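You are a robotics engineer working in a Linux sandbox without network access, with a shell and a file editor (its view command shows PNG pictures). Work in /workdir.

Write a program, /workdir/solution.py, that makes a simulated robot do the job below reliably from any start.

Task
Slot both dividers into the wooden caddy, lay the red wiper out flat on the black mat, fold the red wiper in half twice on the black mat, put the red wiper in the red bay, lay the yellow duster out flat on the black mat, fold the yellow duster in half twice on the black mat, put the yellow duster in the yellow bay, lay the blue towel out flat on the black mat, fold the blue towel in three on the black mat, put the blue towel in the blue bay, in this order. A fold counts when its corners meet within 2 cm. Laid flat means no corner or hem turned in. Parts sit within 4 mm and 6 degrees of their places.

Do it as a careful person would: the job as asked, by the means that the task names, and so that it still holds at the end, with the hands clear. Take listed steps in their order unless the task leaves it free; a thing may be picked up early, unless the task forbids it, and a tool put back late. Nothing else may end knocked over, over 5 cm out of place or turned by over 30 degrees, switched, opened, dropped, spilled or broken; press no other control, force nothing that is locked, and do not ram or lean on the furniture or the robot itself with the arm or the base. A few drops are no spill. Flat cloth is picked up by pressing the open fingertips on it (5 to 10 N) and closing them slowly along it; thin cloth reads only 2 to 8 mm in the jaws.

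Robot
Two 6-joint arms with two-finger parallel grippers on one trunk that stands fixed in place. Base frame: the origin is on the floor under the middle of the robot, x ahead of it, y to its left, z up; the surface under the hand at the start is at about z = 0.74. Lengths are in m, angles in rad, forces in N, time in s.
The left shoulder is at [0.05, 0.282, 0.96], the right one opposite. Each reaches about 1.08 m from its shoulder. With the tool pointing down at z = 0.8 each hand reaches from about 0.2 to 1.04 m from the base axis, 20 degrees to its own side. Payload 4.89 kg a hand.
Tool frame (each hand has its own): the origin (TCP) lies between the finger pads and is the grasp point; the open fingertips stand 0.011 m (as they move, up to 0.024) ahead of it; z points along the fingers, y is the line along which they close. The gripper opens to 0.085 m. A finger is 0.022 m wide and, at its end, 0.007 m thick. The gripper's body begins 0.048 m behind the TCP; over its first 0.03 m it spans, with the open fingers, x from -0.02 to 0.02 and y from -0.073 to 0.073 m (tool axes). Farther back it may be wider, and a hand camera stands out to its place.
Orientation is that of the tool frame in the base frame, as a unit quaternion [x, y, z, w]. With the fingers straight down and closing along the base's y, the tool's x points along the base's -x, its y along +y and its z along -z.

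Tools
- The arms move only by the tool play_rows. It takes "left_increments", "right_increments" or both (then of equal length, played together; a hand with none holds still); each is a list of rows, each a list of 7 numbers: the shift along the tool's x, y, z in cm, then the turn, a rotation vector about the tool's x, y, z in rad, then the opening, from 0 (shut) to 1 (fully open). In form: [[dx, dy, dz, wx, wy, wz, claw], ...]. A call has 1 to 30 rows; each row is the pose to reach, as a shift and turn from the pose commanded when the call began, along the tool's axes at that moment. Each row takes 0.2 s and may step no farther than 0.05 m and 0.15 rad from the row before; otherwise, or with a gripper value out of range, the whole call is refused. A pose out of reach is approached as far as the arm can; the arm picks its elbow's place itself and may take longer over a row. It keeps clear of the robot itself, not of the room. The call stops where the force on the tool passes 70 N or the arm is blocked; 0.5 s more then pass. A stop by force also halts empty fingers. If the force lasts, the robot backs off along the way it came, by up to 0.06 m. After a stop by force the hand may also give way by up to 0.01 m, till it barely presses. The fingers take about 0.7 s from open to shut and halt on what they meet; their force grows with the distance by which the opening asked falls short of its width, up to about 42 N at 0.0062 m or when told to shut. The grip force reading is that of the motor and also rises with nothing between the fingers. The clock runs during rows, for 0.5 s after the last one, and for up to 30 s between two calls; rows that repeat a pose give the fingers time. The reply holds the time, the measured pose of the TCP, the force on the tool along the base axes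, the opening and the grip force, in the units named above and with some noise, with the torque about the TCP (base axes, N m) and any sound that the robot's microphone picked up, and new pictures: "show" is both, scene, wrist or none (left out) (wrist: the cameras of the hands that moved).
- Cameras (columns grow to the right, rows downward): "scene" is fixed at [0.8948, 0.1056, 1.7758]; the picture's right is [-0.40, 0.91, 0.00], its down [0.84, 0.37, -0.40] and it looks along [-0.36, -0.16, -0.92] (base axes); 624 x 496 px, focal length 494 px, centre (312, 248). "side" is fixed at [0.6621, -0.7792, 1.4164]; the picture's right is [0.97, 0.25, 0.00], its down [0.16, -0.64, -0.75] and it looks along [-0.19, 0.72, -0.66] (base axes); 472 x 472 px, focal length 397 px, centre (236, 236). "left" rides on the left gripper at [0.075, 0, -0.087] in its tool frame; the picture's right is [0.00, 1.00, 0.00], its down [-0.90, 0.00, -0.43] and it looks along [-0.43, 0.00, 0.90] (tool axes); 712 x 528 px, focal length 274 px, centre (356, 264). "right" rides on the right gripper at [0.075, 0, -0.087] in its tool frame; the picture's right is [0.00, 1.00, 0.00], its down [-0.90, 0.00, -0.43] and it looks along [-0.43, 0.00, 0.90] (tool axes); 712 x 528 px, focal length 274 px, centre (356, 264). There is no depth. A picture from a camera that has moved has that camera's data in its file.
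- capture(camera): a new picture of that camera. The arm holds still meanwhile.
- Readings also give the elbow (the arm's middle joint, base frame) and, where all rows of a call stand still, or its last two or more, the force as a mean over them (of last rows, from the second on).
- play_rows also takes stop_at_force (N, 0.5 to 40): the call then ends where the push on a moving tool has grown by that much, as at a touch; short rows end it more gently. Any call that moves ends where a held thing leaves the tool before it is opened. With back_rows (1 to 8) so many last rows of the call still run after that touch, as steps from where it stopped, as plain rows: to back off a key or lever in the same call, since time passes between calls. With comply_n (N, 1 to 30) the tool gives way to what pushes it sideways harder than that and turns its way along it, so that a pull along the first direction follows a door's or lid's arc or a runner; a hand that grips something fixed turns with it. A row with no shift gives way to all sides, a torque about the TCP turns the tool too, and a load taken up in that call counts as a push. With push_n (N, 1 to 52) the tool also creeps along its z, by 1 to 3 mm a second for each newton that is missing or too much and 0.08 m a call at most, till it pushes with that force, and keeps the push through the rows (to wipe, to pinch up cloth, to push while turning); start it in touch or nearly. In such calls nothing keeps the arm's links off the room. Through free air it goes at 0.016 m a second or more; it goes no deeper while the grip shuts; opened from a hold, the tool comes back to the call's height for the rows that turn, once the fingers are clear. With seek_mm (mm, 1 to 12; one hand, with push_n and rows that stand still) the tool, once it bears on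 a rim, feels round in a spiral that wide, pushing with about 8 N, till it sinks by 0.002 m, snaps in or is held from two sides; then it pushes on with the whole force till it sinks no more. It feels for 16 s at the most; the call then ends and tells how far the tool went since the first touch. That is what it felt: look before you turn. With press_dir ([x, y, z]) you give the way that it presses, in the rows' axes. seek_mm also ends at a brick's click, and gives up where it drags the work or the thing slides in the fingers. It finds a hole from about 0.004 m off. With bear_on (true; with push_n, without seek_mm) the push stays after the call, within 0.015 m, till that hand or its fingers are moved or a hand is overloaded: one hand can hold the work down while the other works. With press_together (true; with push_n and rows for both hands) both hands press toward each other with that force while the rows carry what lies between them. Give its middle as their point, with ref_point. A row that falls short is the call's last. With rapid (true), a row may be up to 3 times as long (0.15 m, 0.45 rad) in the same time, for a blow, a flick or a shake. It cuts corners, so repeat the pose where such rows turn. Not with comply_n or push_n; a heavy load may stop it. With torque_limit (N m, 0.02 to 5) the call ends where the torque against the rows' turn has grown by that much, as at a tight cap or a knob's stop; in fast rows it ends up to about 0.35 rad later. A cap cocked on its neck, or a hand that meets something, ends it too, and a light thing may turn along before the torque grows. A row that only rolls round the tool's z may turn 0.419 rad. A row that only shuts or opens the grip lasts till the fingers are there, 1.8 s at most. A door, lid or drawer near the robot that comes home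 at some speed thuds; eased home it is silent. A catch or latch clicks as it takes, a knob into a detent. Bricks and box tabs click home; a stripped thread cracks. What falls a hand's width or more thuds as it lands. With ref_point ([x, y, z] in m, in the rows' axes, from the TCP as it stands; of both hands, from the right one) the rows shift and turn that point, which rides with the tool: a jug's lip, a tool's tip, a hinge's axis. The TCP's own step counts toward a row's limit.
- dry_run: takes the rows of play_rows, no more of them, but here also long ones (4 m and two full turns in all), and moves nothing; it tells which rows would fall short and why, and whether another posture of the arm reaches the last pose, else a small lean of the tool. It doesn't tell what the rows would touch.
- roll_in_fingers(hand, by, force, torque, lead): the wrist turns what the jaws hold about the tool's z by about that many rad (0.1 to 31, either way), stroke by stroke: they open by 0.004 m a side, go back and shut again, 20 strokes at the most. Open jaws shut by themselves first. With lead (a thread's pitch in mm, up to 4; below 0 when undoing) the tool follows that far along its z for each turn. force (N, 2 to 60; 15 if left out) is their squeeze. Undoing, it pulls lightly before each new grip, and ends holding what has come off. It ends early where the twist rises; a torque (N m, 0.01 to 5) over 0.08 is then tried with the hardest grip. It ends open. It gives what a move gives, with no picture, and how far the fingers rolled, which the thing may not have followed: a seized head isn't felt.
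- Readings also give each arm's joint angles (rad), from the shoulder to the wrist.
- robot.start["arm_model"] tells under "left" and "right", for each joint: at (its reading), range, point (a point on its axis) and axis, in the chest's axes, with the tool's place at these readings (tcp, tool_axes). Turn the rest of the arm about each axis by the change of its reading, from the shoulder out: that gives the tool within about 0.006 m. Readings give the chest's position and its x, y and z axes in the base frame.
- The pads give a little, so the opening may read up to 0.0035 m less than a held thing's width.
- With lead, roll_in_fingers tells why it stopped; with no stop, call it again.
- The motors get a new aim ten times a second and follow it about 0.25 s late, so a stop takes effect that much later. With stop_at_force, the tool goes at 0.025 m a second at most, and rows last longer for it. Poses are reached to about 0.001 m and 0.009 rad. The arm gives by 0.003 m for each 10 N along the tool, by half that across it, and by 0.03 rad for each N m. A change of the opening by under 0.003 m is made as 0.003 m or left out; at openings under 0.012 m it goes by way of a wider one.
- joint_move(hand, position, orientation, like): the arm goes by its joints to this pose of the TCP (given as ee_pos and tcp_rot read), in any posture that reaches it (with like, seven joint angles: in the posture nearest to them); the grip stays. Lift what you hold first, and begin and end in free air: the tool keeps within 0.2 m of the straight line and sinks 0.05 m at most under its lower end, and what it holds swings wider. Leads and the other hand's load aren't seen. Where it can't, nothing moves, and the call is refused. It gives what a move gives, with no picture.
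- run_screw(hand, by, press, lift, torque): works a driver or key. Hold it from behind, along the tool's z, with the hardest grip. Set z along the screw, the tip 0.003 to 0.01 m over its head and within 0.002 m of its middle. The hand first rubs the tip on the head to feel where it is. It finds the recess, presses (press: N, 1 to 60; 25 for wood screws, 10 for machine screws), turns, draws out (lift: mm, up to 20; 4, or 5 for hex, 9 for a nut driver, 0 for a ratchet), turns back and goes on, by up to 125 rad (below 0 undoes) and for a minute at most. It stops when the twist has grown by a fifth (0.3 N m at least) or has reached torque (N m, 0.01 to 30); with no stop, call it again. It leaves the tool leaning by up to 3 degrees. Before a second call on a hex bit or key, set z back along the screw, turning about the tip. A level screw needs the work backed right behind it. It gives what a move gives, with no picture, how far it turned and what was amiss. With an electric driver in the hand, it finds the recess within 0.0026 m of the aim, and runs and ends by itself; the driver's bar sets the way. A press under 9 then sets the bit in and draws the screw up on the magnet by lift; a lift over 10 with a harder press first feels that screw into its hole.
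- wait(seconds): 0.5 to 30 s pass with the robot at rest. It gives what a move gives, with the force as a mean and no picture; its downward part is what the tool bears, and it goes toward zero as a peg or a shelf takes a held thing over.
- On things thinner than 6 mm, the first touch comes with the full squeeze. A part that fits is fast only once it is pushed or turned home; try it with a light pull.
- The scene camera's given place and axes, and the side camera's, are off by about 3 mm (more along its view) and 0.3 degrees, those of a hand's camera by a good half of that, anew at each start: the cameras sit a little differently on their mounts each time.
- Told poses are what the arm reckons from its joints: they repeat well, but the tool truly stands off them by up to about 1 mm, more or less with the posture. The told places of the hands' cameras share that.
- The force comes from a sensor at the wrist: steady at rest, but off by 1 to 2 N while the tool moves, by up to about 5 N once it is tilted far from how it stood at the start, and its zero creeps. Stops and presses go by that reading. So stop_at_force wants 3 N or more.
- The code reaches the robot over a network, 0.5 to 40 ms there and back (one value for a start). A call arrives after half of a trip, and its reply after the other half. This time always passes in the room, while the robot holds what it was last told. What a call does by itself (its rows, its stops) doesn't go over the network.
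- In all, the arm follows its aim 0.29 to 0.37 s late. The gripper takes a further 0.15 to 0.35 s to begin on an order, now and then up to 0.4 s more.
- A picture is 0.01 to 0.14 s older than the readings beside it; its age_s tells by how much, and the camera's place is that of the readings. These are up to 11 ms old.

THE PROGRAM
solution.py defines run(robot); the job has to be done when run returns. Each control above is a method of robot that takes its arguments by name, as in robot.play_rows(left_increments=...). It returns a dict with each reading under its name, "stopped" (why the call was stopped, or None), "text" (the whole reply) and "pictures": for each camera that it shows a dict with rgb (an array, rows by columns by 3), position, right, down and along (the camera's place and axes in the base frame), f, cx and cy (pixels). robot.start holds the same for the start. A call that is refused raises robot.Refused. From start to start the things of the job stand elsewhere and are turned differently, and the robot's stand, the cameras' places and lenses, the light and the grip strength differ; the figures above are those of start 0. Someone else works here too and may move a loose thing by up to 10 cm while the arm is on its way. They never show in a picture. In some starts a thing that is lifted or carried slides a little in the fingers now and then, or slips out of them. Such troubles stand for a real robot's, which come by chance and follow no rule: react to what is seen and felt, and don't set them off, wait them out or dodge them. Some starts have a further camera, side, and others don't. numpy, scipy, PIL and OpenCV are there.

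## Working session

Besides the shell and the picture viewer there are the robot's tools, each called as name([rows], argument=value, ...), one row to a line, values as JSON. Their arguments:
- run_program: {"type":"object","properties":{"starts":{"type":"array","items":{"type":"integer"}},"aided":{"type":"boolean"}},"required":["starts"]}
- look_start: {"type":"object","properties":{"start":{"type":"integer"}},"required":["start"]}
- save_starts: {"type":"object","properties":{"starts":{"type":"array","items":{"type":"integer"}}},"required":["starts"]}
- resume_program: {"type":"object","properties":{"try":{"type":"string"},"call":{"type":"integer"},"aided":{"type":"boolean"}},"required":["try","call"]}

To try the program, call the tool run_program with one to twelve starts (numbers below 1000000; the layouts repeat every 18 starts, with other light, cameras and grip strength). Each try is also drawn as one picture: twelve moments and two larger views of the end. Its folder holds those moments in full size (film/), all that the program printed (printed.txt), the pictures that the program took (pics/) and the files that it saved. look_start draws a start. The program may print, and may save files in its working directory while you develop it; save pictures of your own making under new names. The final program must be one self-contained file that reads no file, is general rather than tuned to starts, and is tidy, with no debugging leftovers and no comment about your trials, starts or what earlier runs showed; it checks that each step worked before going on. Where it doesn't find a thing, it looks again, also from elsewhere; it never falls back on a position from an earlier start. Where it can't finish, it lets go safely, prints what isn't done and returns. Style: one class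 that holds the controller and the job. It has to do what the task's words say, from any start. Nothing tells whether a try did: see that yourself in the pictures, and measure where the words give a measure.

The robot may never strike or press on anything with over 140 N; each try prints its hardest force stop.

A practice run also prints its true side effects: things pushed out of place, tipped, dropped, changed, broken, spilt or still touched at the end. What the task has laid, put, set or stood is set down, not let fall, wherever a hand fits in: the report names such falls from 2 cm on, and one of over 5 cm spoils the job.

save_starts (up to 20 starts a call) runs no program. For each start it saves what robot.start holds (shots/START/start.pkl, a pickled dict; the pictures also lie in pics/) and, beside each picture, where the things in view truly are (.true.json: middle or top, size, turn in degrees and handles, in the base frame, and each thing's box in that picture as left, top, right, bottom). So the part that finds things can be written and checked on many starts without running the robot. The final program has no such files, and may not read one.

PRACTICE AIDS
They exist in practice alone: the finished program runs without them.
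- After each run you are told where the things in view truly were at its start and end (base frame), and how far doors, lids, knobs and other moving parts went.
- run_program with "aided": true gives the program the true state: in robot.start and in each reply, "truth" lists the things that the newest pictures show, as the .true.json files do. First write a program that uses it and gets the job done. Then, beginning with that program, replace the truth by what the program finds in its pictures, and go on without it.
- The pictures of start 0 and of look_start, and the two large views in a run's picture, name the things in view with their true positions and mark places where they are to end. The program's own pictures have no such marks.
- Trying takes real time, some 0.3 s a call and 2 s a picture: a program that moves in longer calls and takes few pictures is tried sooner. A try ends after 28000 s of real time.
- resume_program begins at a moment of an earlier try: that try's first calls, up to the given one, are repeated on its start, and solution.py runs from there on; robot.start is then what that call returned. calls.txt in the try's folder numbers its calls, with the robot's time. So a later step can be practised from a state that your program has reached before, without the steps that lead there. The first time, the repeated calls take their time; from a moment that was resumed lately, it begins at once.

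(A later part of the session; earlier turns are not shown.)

View /workdir/dev/m.png

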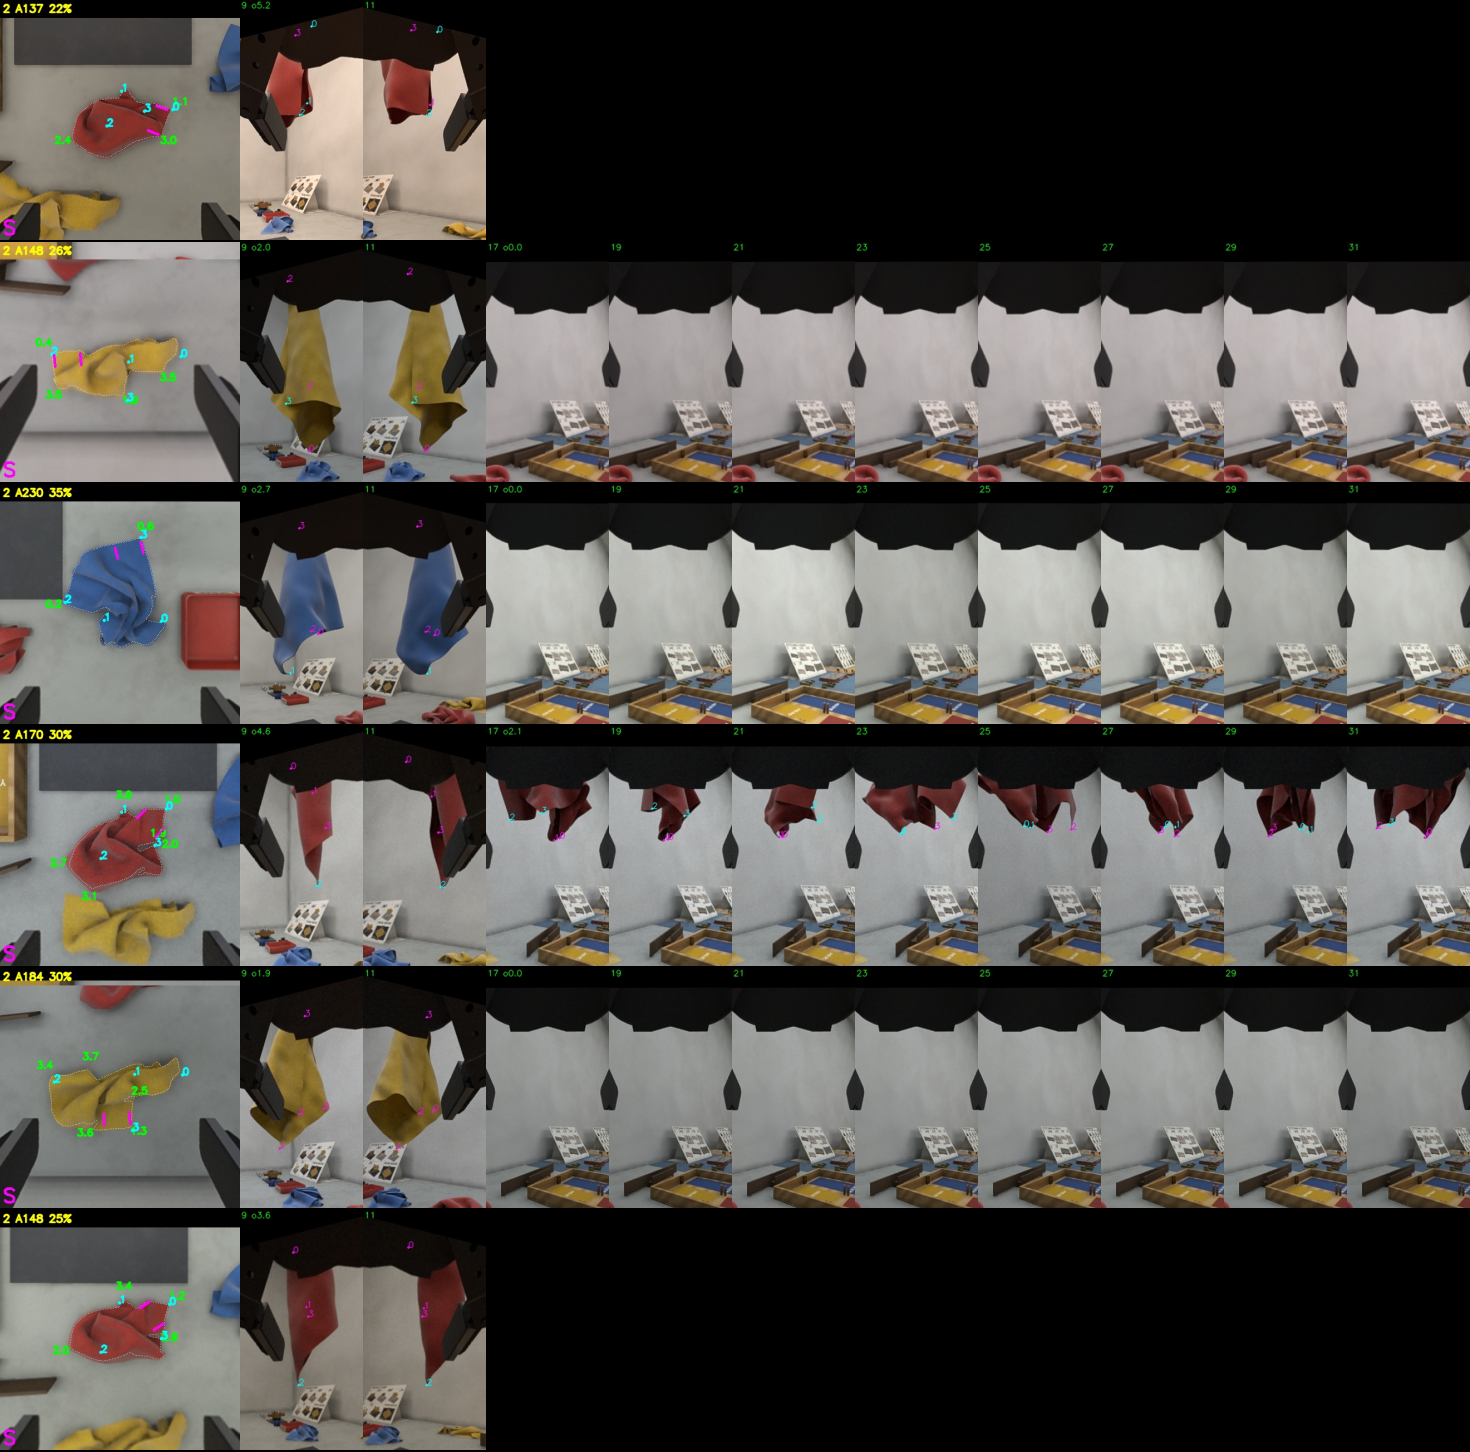

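```bash
cd /workdir && ls src dev && wc -l src/*.py && cat src/p0.py
```

```text
dev:
base.py
core.py
dbg.py
e1.py
e10.py
e11.py
e12.py
e13.py
e14.py
e15.py
e16.py
e17.py
e18.py
e2.py
e3.py
e4.py
e5.py
e6.py
e7.py
e8.py
e9.py
hang.py
m.png
m2.png
m_scene0.png
m_scene1.png
m_scene2.png
mont.py
rows.py
show.py
sum.py
x1.py
x2.py
x3.py
x4.py
x5.py
zoom.py

src:
build.py
dbg.py
e20.py
e21.py
fake.py
p0.py
p1.py
p3.py
x21.py
    8 src/build.py
   57 src/dbg.py
    7 src/e20.py
   68 src/e21.py
   25 src/fake.py
  192 src/p0.py
  125 src/p1.py
  259 src/p3.py
   52 src/x21.py
  793 total
"""Slot two dividers into a caddy, then lay out, fold and stow three cloths."""
import itertools

import cv2
import numpy as np
from scipy import ndimage
from scipy.spatial.transform import Rotation

HANDS = ("left", "right")
SIDE = {"left": 1, "right": -1}
UP = np.array([0.0, 0.0, 1.0])
TABLE = 0.74                # height of the work surface
JAW = 0.085                 # full opening of a gripper
FINGERTIP = 0.024           # nearly shut fingertips stand this far ahead of the TCP
MAT_SIZE, MAT_THICKNESS = 0.33, 0.004
PINCH = 0.044               # opening with which flat cloth is pinched up
HEM_INSET = 0.016           # a finger this far in from a hem stands fully on the cloth
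COLOURS = {"red": (2, 15, 0.42), "yellow": (47, 11, 0.45), "blue": (216, 16, 0.38)}  # hue, its spread, least saturation


class CaddyJob:
    """The controller and the job. A step that goes wrong raises RuntimeError and is tried again."""

    def __init__(self, robot):
        self.robot = robot
        self.state = dict(robot.start)
        self.pos, self.rot, self.gap = {}, {}, {}   # what each hand was last told
        self.unsure = set()                         # hands whose aim the robot has changed by itself
        for hand in HANDS:
            self.pos[hand], self.rot[hand] = self.measured(hand)
            self.gap[hand] = min(JAW, self.opening(hand))
            self.gap[hand] *= self.gap[hand] > 0.012  #D
        self.mat = None

    # ------------------------------------------------------------------ geometry

    @staticmethod
    def unit(v):
        return np.asarray(v, float) / max(np.linalg.norm(v), 1e-9)

    @staticmethod
    def distance(a, b):
        """Distance as seen from above."""
        return float(np.hypot(a[0] - b[0], a[1] - b[1]))

    @staticmethod
    def heading(v):
        return float(np.arctan2(v[1], v[0]))

    @staticmethod
    def toward(angle):
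        return np.array([np.cos(angle), np.sin(angle)])

    @staticmethod
    def left_of(v):
        return np.array([-v[1], v[0]])

    @staticmethod
    def wrap(angle, period=2 * np.pi):
        return (angle + period / 2) % period - period / 2

    @staticmethod
    def at(xy, z):
        return np.array([xy[0], xy[1], z], float)

    @staticmethod
    def spin(angle):
        return Rotation.from_rotvec(UP * angle)

    @staticmethod
    def down(yaw=0.0, pitch=0.0, roll=0.0):
        """Fingers down and closing across the heading yaw; pitch leans the wrist toward that heading."""
        return Rotation.from_euler("ZYX", [yaw, np.pi + pitch, roll])

    def yaw(self, rot):
        return self.wrap(self.heading(rot.apply([0, 1, 0])) - np.pi / 2)

    def tips(self, xy, z, yaw, pitch=0.0, gap=None):
        """The waypoint that puts the lowest edge of the fingertips at height z over xy."""
        rot = self.down(yaw, pitch)
        return self.at(xy, z + 0.011 * abs(np.sin(pitch))) - rot.apply(UP * FINGERTIP), rot, gap

    # ------------------------------------------------------------------ the arms

    @staticmethod
    def arm_base(hand):
        return np.array([0.06, 0.42 * SIDE[hand], 0.96])

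    def easy_yaw(self, hand, pos):
        """The yaw at which the last joint is in the middle of its range."""
        reach = np.asarray(pos[:2]) - self.arm_base(hand)[:2]
        return self.heading(reach) + SIDE[hand] * np.arcsin(min(1.0, 0.127 / np.linalg.norm(reach)))

    def unwound(self, hand, pos, yaw):
        middle = self.easy_yaw(hand, pos)
        return middle + self.wrap(yaw - middle)

    def wrist(self, hand, pos, rot):
        """The three wrist joints, from the tool inward."""
        outer = pos - rot.apply(UP * 0.242)
        normal = self.at(self.left_of(self.toward(self.easy_yaw(hand, outer))), 0)
        middle = outer - 0.1 * self.unit(np.cross(rot.apply(UP), normal))
        return outer, middle, middle + SIDE[hand] * 0.127 * normal

    def reaches(self, hand, pos, rot, *_):
        return np.linalg.norm(self.wrist(hand, pos, rot)[2] - self.arm_base(hand)) < 0.805

    def clearance(self, poses):
        """The least room between the two hands and wrists, each taken as a set of balls."""
        hand_balls = (((0, 0.045, -0.055), 0.025), ((0, -0.045, -0.055), 0.025), ((0.075, 0, -0.095), 0.028),
                      ((-0.04, 0, -0.12), 0.03), ((0, 0, -0.12), 0.045), ((0, 0, -0.18), 0.045))
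        balls = []
        for hand, (pos, rot, *_) in poses.items():
            outer, middle, inner = self.wrist(hand, pos, rot)
            balls.append([(pos + rot.apply(centre), radius) for centre, radius in hand_balls]
                         + [(outer, 0.055), (middle, 0.055), (middle + 0.3 * (middle - outer), 0.05), (inner, 0.06)])
        return min(np.linalg.norm(p - q) - r - s for (p, r), (q, s) in itertools.product(*balls))

    def measured(self, hand):
        return np.array(self.state[hand + "_ee_pos"]), Rotation.from_quat(self.state[hand + "_tcp_rot"])

    def opening(self, hand):
        return self.state[hand + "_opening"]

    def force(self, hand):
        return np.array(self.state[hand + "_wrist_force"])

    def holds(self, hand):
        return self.gap[hand] == 0 and self.opening(hand) > 0.001

    def play(self, paths, **options):
        """Play rows given as (position, rotation, gap) in the base frame. True if they ended at a touch."""
        count = max(len(path) for path in paths.values())
        paths = {hand: list(path) + [path[-1]] * (count - len(path)) for hand, path in paths.items()}
        for first in range(0, max(count - 1, 1), 29):
            rows = {}
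            for hand, path in paths.items():
                back = self.rot[hand].inv()
                rows[hand + "_increments"] = [
                    np.r_[100 * back.apply(pos - self.pos[hand]), (back * rot).as_rotvec(), min(gap / JAW, 1)].tolist()
                    for pos, rot, gap in path[first:first + 30]]
            self.state.update(self.robot.play_rows(**rows, **options))
            stopped, short = self.state["stopped"], False
            yielding = bool(stopped) or "push_n" in options
            for hand, path in paths.items():
                self.pos[hand], self.rot[hand], self.gap[hand] = path[:first + 30][-1]
                pos, rot = self.measured(hand)
                shift, turn = np.linalg.norm(pos - self.pos[hand]), (rot * self.rot[hand].inv()).magnitude()
                short |= shift > 0.03 or turn > 0.14
                if yielding or hand in self.unsure or shift > 0.003:
                    self.pos[hand] = pos
                if turn > 0.03:
                    self.rot[hand] = rot
                (self.unsure.add if yielding else self.unsure.discard)(hand)
            if stopped and "stop_at_force" in options and "left the tool" not in stopped:
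                return True
            if stopped or (short and "push_n" not in options):
                raise RuntimeError(stopped or "a pose is out of reach")
        return False

    def move(self, routes, step=0.045, turn=0.135, **options):
        """Take each hand through its waypoints (position, rotation, gap); what is left out or None stays."""
        paths = {hand: [] for hand in routes}
        now = {hand: (self.pos[hand], self.rot[hand], self.gap[hand]) for hand in routes}
        for leg in range(max(len(route) for route in routes.values())):
            goal, turns, count = {}, {}, 1
            for hand, route in routes.items():
                point = route[min(leg, len(route) - 1)]
                point = (*point, None, None) if isinstance(point, tuple) else (point, None, None)
                goal[hand] = tuple(old if new is None else new for old, new in zip(now[hand], point))
                (p0, r0, _), (p1, r1, _) = now[hand], goal[hand]
                angle = self.unwound(hand, p1, self.yaw(r1)) - self.unwound(hand, p0, self.yaw(r0))
                lean = ((self.spin(angle) * r0).inv() * r1).as_rotvec()
                turns[hand] = angle, lean
                count = max(count, np.linalg.norm(p1 - p0) / step, (abs(angle) + np.linalg.norm(lean)) / turn)
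            for hand in routes:
                (p0, r0, _), (p1, _, gap), (angle, lean) = now[hand], goal[hand], turns[hand]
                paths[hand] += [(p0 + (p1 - p0) * f, self.spin(angle * f) * r0 * Rotation.from_rotvec(lean * f), gap)
                                for f in np.linspace(0, 1, int(np.ceil(count)) + 1)[1:]]
            now = goal
        return self.play(paths, **options)

    def go(self, hand, pos=None, rot=None, gap=None, **options):
        return self.move({hand: [(pos, rot, gap)]}, **options)

    def rise(self, hands=HANDS, height=0.1):
        self.move({hand: [self.at(self.pos[hand], max(self.pos[hand][2], TABLE + height))] for hand in hands})

    def aside(self, hand):
        """Where a hand waits while the other one works over the mat."""
        return self.mat + [0.03, SIDE[hand] * 0.38, 0.27], self.down(), JAW
```

```bash
cd /workdir && cat src/p1.py src/dbg.py src/build.py
```

```text
    # ------------------------------------------------------------------ seeing

    def picture(self, camera):
        return self.robot.capture(camera=camera)["pictures"][camera]

    @staticmethod
    def project(pic, points):
        rays = np.asarray(points, float) - pic["position"]
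        depth = np.maximum(rays @ pic["along"], 1e-6)
        return np.stack([pic["cx"] - 0.5 + pic["f"] * (rays @ pic["right"]) / depth,
                         pic["cy"] - 0.5 + pic["f"] * (rays @ pic["down"]) / depth], -1).astype(np.float32)

    def sample(self, pic, points):
        """The colours (0 to 1) that a picture shows at a grid of points in space."""
        return cv2.remap(pic["rgb"].astype(np.float32) / 255, self.project(pic, points), None, cv2.INTER_LINEAR)

    def top_view(self, pic, centre, half, cell=0.001):
        """The level square around centre as seen from above; rows run along x and columns along y."""
        ticks = np.arange(-half, half + cell / 2, cell)
        return self.sample(pic, centre + np.stack(np.broadcast_arrays(ticks[:, None], ticks[None, :], 0), -1))

    @staticmethod
    def colour_mask(view, colour):
        hue, saturation, value = cv2.split(cv2.cvtColor(cv2.GaussianBlur(view, (0, 0), 0.8), cv2.COLOR_RGB2HSV))
        middle, spread, least = COLOURS[colour]
        return (np.abs((hue - middle + 180) % 360 - 180) < spread) & (saturation > least) & (value > 0.1)

    @staticmethod
    def area(outline):
        following = np.roll(outline, -1, 0)
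        return 0.5 * float(np.sum(outline[:, 0] * following[:, 1] - outline[:, 1] * following[:, 0]))

    def outlines(self, mask, centre, half, cell=0.001, least=0.002):
        """The blobs of a top view, largest first, each as an anticlockwise ring of points 1 mm apart."""
        mask = cv2.morphologyEx(mask.astype(np.uint8), cv2.MORPH_CLOSE, np.ones((3, 3), np.uint8))
        found = []
        for contour in cv2.findContours(mask, cv2.RETR_EXTERNAL, cv2.CHAIN_APPROX_NONE)[0]:
            if cv2.contourArea(contour) * cell ** 2 > least:
                ring = ndimage.gaussian_filter1d(contour[:, 0, ::-1] * cell + centre[:2] - half, 1, axis=0, mode="wrap")
                ring = np.vstack([ring, ring[:1]])
                run = np.r_[0, np.cumsum(np.linalg.norm(np.diff(ring, axis=0), axis=1))]
                ring = np.stack([np.interp(np.arange(0, run[-1], 0.001), run, column) for column in ring.T], 1)
                found.append(ring if self.area(ring) > 0 else ring[::-1])
        return sorted(found, key=self.area, reverse=True)

    @staticmethod
    def fit_line(points):
        """A point on the line through the points, and its direction from the first to the last."""
        middle = points.mean(0)
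        direction = np.linalg.svd(points - middle, full_matrices=False)[2][0]
        return middle, direction * np.sign(direction @ (points[-1] - points[0]) + 1e-12)

    @staticmethod
    def crossing(first, second):
        (p, u), (q, v) = first, second
        return p + u * np.linalg.lstsq(np.stack([u, -v], 1), q - p, rcond=None)[0][0]

    def fit_quad(self, outline):
        """The corners, anticlockwise, at which the four main sides of an outline would meet."""
        quad = cv2.boxPoints(cv2.minAreaRect((outline * 1000).astype(np.float32))).astype(float) / 1000
        quad = quad if self.area(quad) > 0 else quad[::-1]
        for band in (0.03, 0.008):
            lines = []
            for start, end in zip(quad, np.roll(quad, -1, 0)):
                along = self.unit(end - start)
                share = (outline - start) @ along / max(self.distance(start, end), 1e-6)
                near = (np.abs(share - 0.5) < 0.38) & (np.abs((outline - start) @ self.left_of(along)) < band)
                points = outline[near][np.argsort(share[near])]
                lines.append(self.fit_line(points) if len(points) > 20 else (start, along))
            quad = np.array([self.crossing(lines[i - 1], lines[i]) for i in range(4)])
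        return quad

    def straight_run(self, points):
        """How far a row of points runs on straight from its first one."""
        for count in range(12, len(points), 3):
            normal = self.left_of(self.unit(points[count] - points[0]))
            if np.abs((points[:count] - points[0]) @ normal).max() > 0.002 + 0.00003 * count:
                return count / 1000
        return len(points) / 1000

    def corners(self, outline):
        """The points of a cloth's outline. Their doubt is near 0 where they look like a corner lying free."""
        before, after = outline - np.roll(outline, 10, 0), np.roll(outline, -10, 0) - outline
        bend = np.arctan2(before[:, 0] * after[:, 1] - before[:, 1] * after[:, 0], np.sum(before * after, 1))
        found = []
        for index in np.flatnonzero((bend > 0.6) & (bend == ndimage.maximum_filter1d(bend, 21, mode="wrap"))):
            arms = [outline[(index + way * np.arange(3, len(outline) // 2)) % len(outline)] for way in (1, -1)]
            runs = [self.straight_run(arm) for arm in arms]
            lines = [self.fit_line(arm[1:int(1000 * np.clip(run - 0.005, 0.022, 0.045))]) for arm, run in zip(arms, runs)]
            sides = [direction for _, direction in lines]
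            angle = np.degrees(np.arccos(np.clip(sides[0] @ sides[1], -1, 1)))
            blunt = self.distance(self.crossing(*lines), outline[index])
            doubt = (abs(angle - 89) / 12 + min(max(blunt - 0.002, 0) / 0.003, 2)
                     + sum(max(0.06 - run, 0) / 0.025 for run in runs))
            found.append(dict(index=index, point=outline[index], sides=sides, runs=runs, angle=angle, doubt=doubt))
        return found

    def cloth_outline(self, pic, colour, around, half=0.33):
        """The outline of a cloth near a place, or None."""
        centre = self.at(around, self.mat[2] + 0.002)
        view = self.top_view(pic, centre, half)
        mask = self.colour_mask(view, colour)
        x, y = (centre[axis] - half + 0.001 * np.arange(len(mask)) - self.mat[axis] for axis in (0, 1))
        mask &= ~((x[:, None] < 0.28) & (y[None, :] < -0.186))
        found = self.outlines(mask, centre, half)
        self.view = view, centre[:2] - half, pic  #D
        return min(found, key=lambda outline: self.distance(outline.mean(0), around), default=None)

    def look_at_cloth(self, colour, around=None):
        """Look down on a cloth with the left hand and return its outline."""
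        around = self.mat if around is None else around
        for _ in range(3):
            eye = self.at(around, TABLE + (0.33 if self.distance(around, self.mat) < 0.15 else 0.26))
            while not self.reaches("left", eye, self.down()):
                eye[0] -= 0.02
            self.move({"left": [(eye, self.down(), JAW)], "right": [self.aside("right")]})
            outline = self.cloth_outline(self.picture("left"), colour, around)
            if outline is None:
                break
            if self.distance(outline.mean(0), around) < 0.12:
                self.draw(outline, colour)  #D
                return outline
            around = outline.mean(0)
        raise RuntimeError(f"the {colour} cloth is not in sight")


import pickle, time, traceback
NAMES={'red':'red wiper','yellow':'yellow duster','blue':'blue towel'}
class Rec:
    def __init__(s, r):
        s.r=r; s.start=r.start; s.Refused=r.Refused; s.f=open('log.txt','w'); s.n=0; s.T={}; s.take(r.start); s.clock=r.start.get('clock',0)
    def take(s,rep):
        for x in rep.get('truth') or []: s.T[x['name']]=x
    def log(s,*a):
        print(*a,file=s.f,flush=True)
    def __getattr__(s,name):
        def call(**kw):
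            try: rep=getattr(s.r,name)(**kw)
            except Exception as e:
                s.log('REFUSED',name,e); raise
            s.n+=1; s.take(rep); s.clock=rep.get('clock',s.clock)
            o={k:v for k,v in kw.items() if 'incre' not in k}
            line=f"#{s.n} {s.clock:.1f} {name if name!='play_rows' else ''}{o if o else ''}"
            for h in ('left','right'):
                if (h+'_increments' in kw or name=='wait' or kw.get('hand')==h) and h+'_ee_pos' in rep:
                    line+=f" | {h[0].upper()} {rep[h+'_ee_pos']} F{rep[h+'_wrist_force']} o{rep[h+'_opening']*1000:.1f}".replace(', ',',')
            if rep.get('stopped'): line+=' STOP '+str(rep['stopped'])[:110]
            extra=[l for l in rep.get('text','').split('\n') if not l.startswith(('clock','left_','right_','chest','left joints','right joints','stopped in','stops so far'))]
            if extra and name!='capture': line+=' TXT '+' / '.join(extra)[:300]
            s.log(line)
            for c,p in (rep.get('pictures') or {}).items():
                q=dict(p); q['rgb']=cv2.imencode('.png',p['rgb'])[1]
                pickle.dump({'pic':q,'truth':rep.get('truth')},open(f'c{s.n:03d}_{c}.pkl','wb'))
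            return rep
        return call
class Dbg(CaddyJob):
    tag=''
    def note(s,*a):
        s.robot.log('  *',*[np.round(x,4).tolist() if isinstance(x,(np.ndarray,float)) else x for x in a])
    def px(s,p): return tuple(int(round(x)) for x in ((np.array(p[:2])-s.view[1])*1000)[::-1])
    def draw(s,c,colour):
        im=np.ascontiguousarray(s.view[0][...,::-1]*255).astype(np.uint8); t=s.robot.T.get(NAMES[colour]); tag=s.tag; s.tag=''
        if c is not None:
            for p in c[::3]: cv2.circle(im,s.px(p),0,(255,255,255))
            for k in s.corners(c):
                if k['doubt']<4: cv2.putText(im,f"{k['doubt']:.1f}",s.px(k['point']-s.unit(sum(k['sides']))*0.02-[0,0.015]),0,0.6,(0,255,0),2,cv2.LINE_AA)
            tag+=f' A{s.area(c)*1e4:.0f}'
        if t:
            for i,p in enumerate(t['own_corners']):
                cv2.circle(im,s.px(p),3,(255,255,0),-1); cv2.putText(im,str(i),s.px(p),0,0.6,(255,255,0),2,cv2.LINE_AA)
            tag+=f" {t['lies_open']*100:.0f}%"
            s.note('truth',colour,t['lies_open'],t['top_z'],t['own_corners'])
        s.note('SEE',colour,tag)
        cv2.putText(im,f"{s.robot.n}{tag}",(5,40),0,0.65,(0,255,255),2,cv2.LINE_AA)
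        s.im=im; s.imname=f'v{s.robot.n:03d}.jpg'; cv2.imwrite(s.imname,im)
    def mark(s,text,grips):
        for g in grips:
            for w in(1,-1):
                f=g['point']+w*0.024*g['out']; n=s.left_of(g['out'])*0.011; cv2.line(s.im,s.px(f-n),s.px(f+n),(255,0,255),4)
        cv2.putText(s.im,text,(115,540),0,1.2,(255,0,255),3); cv2.imwrite(s.imname,s.im); s.note('ACT',text)
STARTS=[[0.5426, 0.2492, 1.0047], [0.5435, 0.1382, 1.0821], [0.6012, 0.3192, 1.0434], [0.5409, 0.1473, 1.0404], [0.5166, 0.2174, 1.0913], [0.6286, 0.2641, 1.0818], [0.6659, 0.305, 1.0062], [0.5519, 0.0977, 1.0902], [0.6188, 0.2939, 1.0737], [0.5923, 0.3202, 1.0646], [0.6824, 0.3433, 1.0726], [0.5719, 0.2745, 1.0612], [0.5277, 0.1916, 1.0394], [0.5976, 0.3557, 0.9914], [0.5326, 0.1744, 1.0662], [0.5139, 0.2244, 1.0403], [0.658, 0.2508, 1.086], [0.598, 0.4542, 1.0277]]
def startno(robot): return int(np.argmin(np.linalg.norm(np.array(STARTS)-robot.start['left_ee_pos'],axis=1)))
import sys,glob
parts=''.join(open(f).read() for f in sorted(glob.glob('/workdir/src/p[0-8].py')))
if len(sys.argv)>1:
    out=parts+open('/workdir/src/dbg.py').read()+open('/workdir/src/'+sys.argv[1]).read()
else:
    out=''.join(l for l in (parts+open('/workdir/src/p9.py').read()).splitlines(True) if not l.rstrip().endswith('#D'))
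compile(out,'solution.py','exec')
open(sys.argv[2] if len(sys.argv)>2 else '/workdir/solution.py','w').write(out)
```

```bash
cd /workdir && cat src/p3.py
```

```text
    # ------------------------------------------------------------------ handling cloth
    # A grip is a dict: the point to pinch, the direction "out" along which the fingers close (toward the
    # loose flap beside the ridge), and the yaw and pitch of the hand.

    def surface(self, point):
        on_mat = np.abs(np.asarray(point[:2]) - self.mat[:2]).max() < MAT_SIZE / 2 + 0.02
        return self.mat[2] - (0 if on_mat else MAT_THICKNESS)

    @staticmethod
    def hem_grip(corner, side, inset=0.042):
        """The grip near a corner whose ridge runs beside the given one of its two hems."""
        along, across = corner["sides"][side], corner["sides"][1 - side]
        return dict(point=corner["point"] + along * HEM_INSET + across * inset, out=-across)

    def stances(self, hand, grip, goal, turn, leans=(0.0,)):
        """The (cost, yaw, pitch) with which a hand can take a grip and bring it to goal, turning by turn."""
        if "yaw" in grip:
            options = [(self.unwound(hand, grip["point"], grip["yaw"]), grip["pitch"])]
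        else:
            options = itertools.product(self.heading(grip["out"]) + np.pi * np.arange(-2.5, 3), leans)
        found = []
        for yaw, pitch in options:
            strain = max(abs(yaw - self.easy_yaw(hand, grip["point"])), abs(yaw + turn - self.easy_yaw(hand, goal)))
            if strain < 2.7 and self.reaches(hand, *self.tips(grip["point"], TABLE + 0.07, yaw, pitch)):
                found.append((0.2 * strain + 3 * abs(pitch) + 0.3 * (pitch > 0), yaw, pitch))
        return sorted(found)

    def plan_pair(self, grips):
        """Give two grips the stances with which the hands get side by side untouched. Return the cost or None."""
        line = grips["left"]["point"] - grips["right"]["point"]
        turn, span = self.wrap(np.pi / 2 - self.heading(line)), np.linalg.norm(line)
        middle = grips["right"]["point"] + line / 2
        choices = [self.stances(hand, grips[hand], self.mat + [0, SIDE[hand] * span / 2, 0], turn, (0, -0.3, 0.3))
                   for hand in HANDS]
        for choice in sorted(itertools.product(*choices), key=lambda pair: pair[0][0] + pair[1][0]):
            room = min(self.clearance({
                hand: self.tips(middle + SIDE[hand] * span / 2 * self.toward(self.heading(line) + turn * f),
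                                TABLE, yaw + turn * f, pitch)
                for hand, (_, yaw, pitch) in zip(HANDS, choice)}) for f in (0, 0.3, 0.6, 1))
            if room > 0.022:
                for hand, (_, yaw, pitch) in zip(HANDS, choice):
                    grips[hand] = dict(grips[hand], yaw=yaw, pitch=pitch)
                return choice[0][0] + choice[1][0] + 0.2 * abs(turn)
        return None

    def turned(self, grip, angle):
        return dict(grip, yaw=grip["yaw"] + angle, out=self.toward(self.heading(grip["out"]) + angle))

    def hold_at(self, grip, point, height, gap=None):
        return self.tips(point, self.mat[2] + height, grip["yaw"], grip["pitch"], gap)

    def pinch(self, grips, gap=PINCH, layers=1):
        """Press the open fingertips on the cloth, close them along it and lift a little. True if all hold."""
        self.move({hand: [self.hold_at(grip, grip["point"], height, gap)
                          for height in (0.07, self.surface(grip["point"]) - self.mat[2] + 0.003 + 0.002 * layers)]
                   for hand, grip in grips.items()})
        self.play({hand: [(self.pos[hand] + self.at(grip.get("give", (0, 0)), 0) * shut, self.rot[hand], gap * (1 - shut))
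                          for shut in (0, 0, 0, 0, 0.5, 1, 1)] for hand, grip in grips.items()}, push_n=6)
        self.move({hand: [self.pos[hand] + UP * 0.02] for hand in grips})
        self.tag += ' o' + '/'.join(f'{self.opening(h) * 1000:.1f}' for h in grips)  #D
        return all(self.holds(hand) for hand in grips)

    def release(self, grips, slide=0.0, gap=PINCH):
        """Open the fingers while they press on the cloth, which spreads the pinched ridge flat again."""
        self.play({hand: [(self.pos[hand] + self.at(grip["out"], 0) * slide * min(f, 1), self.rot[hand], gap * f)
                          for f in (0, 0, 0, 0, 0.3, 0.6, 0.9, 1.2, 1.2)] for hand, grip in grips.items()}, push_n=5)
        self.rise(grips)

    def put_back(self, grips):
        """Undo a pinch where it was made."""
        self.move({hand: [self.pos[hand] - UP * 0.014] for hand in grips})
        self.release(grips, 0.004)

    def side_by_side(self, grips):
        """The grips as they are once the hands stand side by side, and the span between them."""
        line = grips["left"]["point"] - grips["right"]["point"]
        turn = self.wrap(np.pi / 2 - self.heading(line))
        return {hand: self.turned(grip, turn) for hand, grip in grips.items()}, np.linalg.norm(line)

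    def carry(self, grips, span, path, **options):
        """Move both hands side by side through (x from the mat's middle, height over it)."""
        return self.move({hand: [self.hold_at(grip, self.mat[:2] + [x, SIDE[hand] * span / 2 + max(span / 2 - 0.12, 0)], z)
                                 for x, z in path] for hand, grip in grips.items()}, **options)

    def lift_pair(self, grips, x, height):
        """Lift with both hands, swinging them round each other until they are side by side."""
        line = grips["left"]["point"] - grips["right"]["point"]
        middle, turn = grips["right"]["point"] + line / 2, self.wrap(np.pi / 2 - self.heading(line))
        span = np.linalg.norm(line + grips["left"].get("give", 0) - grips["right"].get("give", 0))
        goal = self.mat[:2] + [x, max(span / 2 - 0.12, 0)]
        self.move({hand: [self.hold_at(self.turned(grip, turn * f), middle + (goal - middle) * f
                                       + SIDE[hand] * span / 2 * self.toward(self.heading(line) + turn * f),
                                       height * f ** 0.6) for f in (1 / 3, 2 / 3, 1)] for hand, grip in grips.items()})
        return {hand: self.turned(grip, turn) for hand, grip in grips.items()}, span

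    # ------------------------------------------------------------------ laying a cloth out flat

    def spread_out(self, grips, way):
        """Stretch the cloth between both hands, drag it down onto the mat along +x or -x, and let go."""
        start = 0.24 if way < 0 else max(-0.19, 0.21 - self.mat[0])
        grips, span = self.lift_pair(grips, start, 0.28)
        before = self.pos["left"][1] - self.pos["right"][1]
        self.move({hand: [self.pos[hand] + [0, SIDE[hand] * max(0.34 - span, 0.02) / 2, 0]] for hand in HANDS},
                  step=0.003, stop_at_force=3)
        span += self.pos["left"][1] - self.pos["right"][1] - before
        pull = (self.force("right") - self.force("left"))[1] / 2
        self.tag += f' d{span * 1000:.0f} F{pull:.0f}'  #D
        span -= 0.004 + 0.001 * np.clip(pull, 0, 12)
        end = way * 0.088
        self.carry(grips, span, [(start, 0.25)] * 2)
        self.note('pull', pull, (self.force("right") - self.force("left"))[1] / 2)  #D
        self.carry(grips, span, [(start + way * 0.1, 0.21), (end - way * 0.02, 0.04), (end + way * 0.015, 0.03),
                                 (end - way * 0.012, 0.007)])
        self.release(grips, PINCH / 2 + 0.008)

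    def best_pair(self, outline, corners):
        """The best way to take a cloth by two neighbouring corners, as (cost, grips, way), or None."""
        found = []
        for first, second in itertools.permutations([corner for corner in corners if corner["doubt"] < 2.5], 2):
            line = second["point"] - first["point"]
            span, run = np.linalg.norm(line), (second["index"] - first["index"]) % len(outline) / 1000
            astray = np.arccos(np.clip([first["sides"][0] @ line / span, -second["sides"][1] @ line / span], -1, 1))
            in_line = span > 0.22 and astray.max() < 0.3
            if not 0.18 < span < 0.295 or astray.max() > 0.9 or not (in_line or 0.225 < run < 0.33):
                continue
            for way in (1, -1):
                grips = dict(zip(HANDS[::-way], (self.hem_grip(first, 0), self.hem_grip(second, 1))))
                if way * line[1] > -0.03 and all(self.can_pinch(grip) for grip in grips.values()):
                    cost = self.plan_pair(grips)
                    if cost is not None:
                        found.append((0.3 * cost + first["doubt"] + second["doubt"] + astray.sum(), grips, way))
        return min(found, key=lambda option: option[0], default=None)

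    def can_pinch(self, grip):
        """Whether both fingers stand on the same level and clear of the caddy."""
        fingers = [grip["point"] + way * 0.026 * grip["out"] - self.mat[:2] for way in (1, -1)]
        on_mat = [np.abs(finger).max() < MAT_SIZE / 2 + 0.005 for finger in fingers]
        return on_mat[0] == on_mat[1] and all(finger[1] > -0.16 or finger[0] > 0.3 for finger in fingers)

    def first_grip(self, outline, corners):
        """The left hand's grip on the most promising tip of a crumpled cloth."""
        middle, found = outline.mean(0), []
        for corner in corners:
            for side in (0, 1):
                grip = self.hem_grip(corner, side)
                if corner["doubt"] > 2.5 or corner["runs"][1 - side] < 0.045:
                    inward = self.unit(self.unit(sum(corner["sides"])) + self.unit(middle - corner["point"]))
                    grip = dict(point=corner["point"] + inward * 0.036, out=self.left_of(inward) if side else -inward)
                grip["body"] = self.heading(sum(corner["sides"]))
                turn = self.wrap(-np.pi / 2 - grip["body"])
                for cost, yaw, pitch in self.stances("left", grip, self.mat, turn, (0, -0.2, 0.2, -0.4, 0.4, -0.6))[:1]:
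                    cost += min(corner["doubt"], 4) - 12 * self.distance(corner["point"], middle)
                    cost += 3 * (not self.can_pinch(grip)) - 5 * min(corner["runs"][1 - side], 0.08)
                    cost += sum(2 for point in self.missed if self.distance(point, grip["point"]) < 0.02)
                    found.append((cost, dict(grip, yaw=yaw, pitch=pitch)))
        if not found:
            raise RuntimeError("no tip of the cloth is in reach")
        return min(found, key=lambda option: option[0])[1]

    def trail(self, colour, grip):
        """Hang the cloth from the left hand and drag it down across the mat, still held. Return its outline."""
        path = [self.hold_at(grip, self.mat[:2] + [-0.01, y], z) for y, z in ((-0.15, 0.36), (0, 0.27), (0.18, 0.04), (0.21, 0.025))]
        self.move({"left": path[:1], "right": [(self.mat + [0, -0.42, 0.3], self.down(), JAW)]})
        self.move({"left": path[1:], "right": [self.mat + [0, y, 0.3] for y in (-0.3, -0.1, -0.07)]})
        outline = self.cloth_outline(self.picture("right"), colour, self.mat)
        self.draw(outline, colour)  #D
        if outline is None or not self.holds("left"):
            raise RuntimeError("the cloth slipped out of the hand")
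        return outline

    def second_grip(self, held, outline, keen):
        """The right hand's grip on a cloth that trails from the left one, as (cost, grips, way), or None."""
        found = []
        corners = self.corners(outline)
        for corner in corners:
            line = held["point"] - corner["point"]
            span = np.linalg.norm(line)
            for side in (0, 1):
                if 0.185 < span < 0.285 and corner["doubt"] < 2 and corner["sides"][side] @ line > 0.85 * span:
                    found.append((corner["doubt"], self.hem_grip(corner, side), 1 - 2 * side))
                elif keen and span > 0.25 and 60 < corner["angle"] < 115 and corner["runs"][1 - side] > 0.12 - 0.025 * keen:
                    inset = 0.021 * np.clip((corner["runs"][1 - side] - 0.02) // 0.021, 2, 5)
                    grip = self.hem_grip(corner, side, inset)
                    found.append((6 + corner["doubt"] - 30 * inset, dict(grip, give=self.unit(line) * 0.02), -1))
        for cost, grip, way in sorted(found, key=lambda option: option[0]):
            grips = {"left": held, "right": grip}
            if self.can_pinch(grip) and self.plan_pair(grips) is not None:
                return cost, grips, way
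        return None

    def open_up(self, colour, outline, corners):
        """Take a crumpled cloth by a tip, trail it until a second hold shows, and spread it between the two."""
        grip = self.first_grip(outline, corners)
        self.mark('S', [grip])  #D
        if not self.pinch({"left": grip}):
            self.missed.append(grip["point"])
            return self.put_back({"left": grip})
        self.missed = []
        self.go("left", self.pos["left"] + self.at(self.unit(self.mat[:2] - grip["point"]) * 0.08, 0.2))
        held = dict(self.turned(grip, self.wrap(-np.pi / 2 - grip["body"])), pitch=0.0, point=self.mat[:2] + [-0.01, 0.21])
        for keen, twist in enumerate((0, 1.0, -1.0, 0)):
            twist = np.clip(held["yaw"] + twist, -2.7, 2.3) - held["yaw"]
            option = self.second_grip(self.turned(held, twist), self.trail(colour, self.turned(held, twist)), keen)
            if option:
                _, grips, way = option
                self.mark('G', grips.values())  #D
                if self.pinch({"right": grips["right"]}):
                    return self.spread_out(grips, way)
                self.put_back({"right": grips["right"]})
                self.move({"right": [self.aside("right")]})
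        self.move({"left": [self.hold_at(held, held["point"], 0.004)]})
        return self.release({"left": held}, 0.004)

    def lies_flat(self, outline):
        quad = self.fit_quad(outline)
        sides = np.linalg.norm(quad - np.roll(quad, -1, 0), axis=1)
        lacking = [np.linalg.norm(outline - point, axis=1).min() for point in quad]
        ring = (quad * 1000).astype(np.float32)
        astray = max(abs(cv2.pointPolygonTest(ring, (1000 * x, 1000 * y), True)) for x, y in outline[::4]) / 1000
        self.note('FLAT', sides, np.array(lacking), astray, self.area(outline))  #D
        return sides.min() > 0.235 and sides.max() < 0.3 and max(lacking) < 0.012 and astray < 0.01

    def lay_flat(self, colour, around, rounds=25):
        self.missed = []
        for _ in range(rounds):
            try:
                outline = self.look_at_cloth(colour, around)
                if self.lies_flat(outline):
                    return outline
                corners = self.corners(outline)
                pair = self.best_pair(outline, corners) if self.area(outline) > 0.028 else None
                if pair:
                    _, grips, way = pair
                    self.mark('P', grips.values())  #D
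                    if self.pinch(grips):
                        self.spread_out(grips, way)
                    else:
                        self.put_back(grips)
                else:
                    self.open_up(colour, outline, corners)
                around = outline.mean(0) if self.missed else None
            except RuntimeError as trouble:
                self.note('TROUBLE', trouble); self.tag += ' !'  #D
                self.set_down()
        return None

    def set_down(self):
        """After trouble: lower any cloth still held onto the mat, open and get the hands clear."""
        holding = [hand for hand in HANDS if self.holds(hand)]
        self.rise()
        for hand in HANDS:
            if hand not in holding:
                self.move({hand: [self.aside(hand)]})
        if holding:
            shift = self.mat - np.mean([self.pos[hand] for hand in holding], axis=0)
            self.move({hand: [self.at(self.pos[hand] + shift, z) for z in (TABLE + 0.3, self.mat[2] + 0.045)]
                       + [(None, None, PINCH)] for hand in holding})
            self.rise(holding)
```

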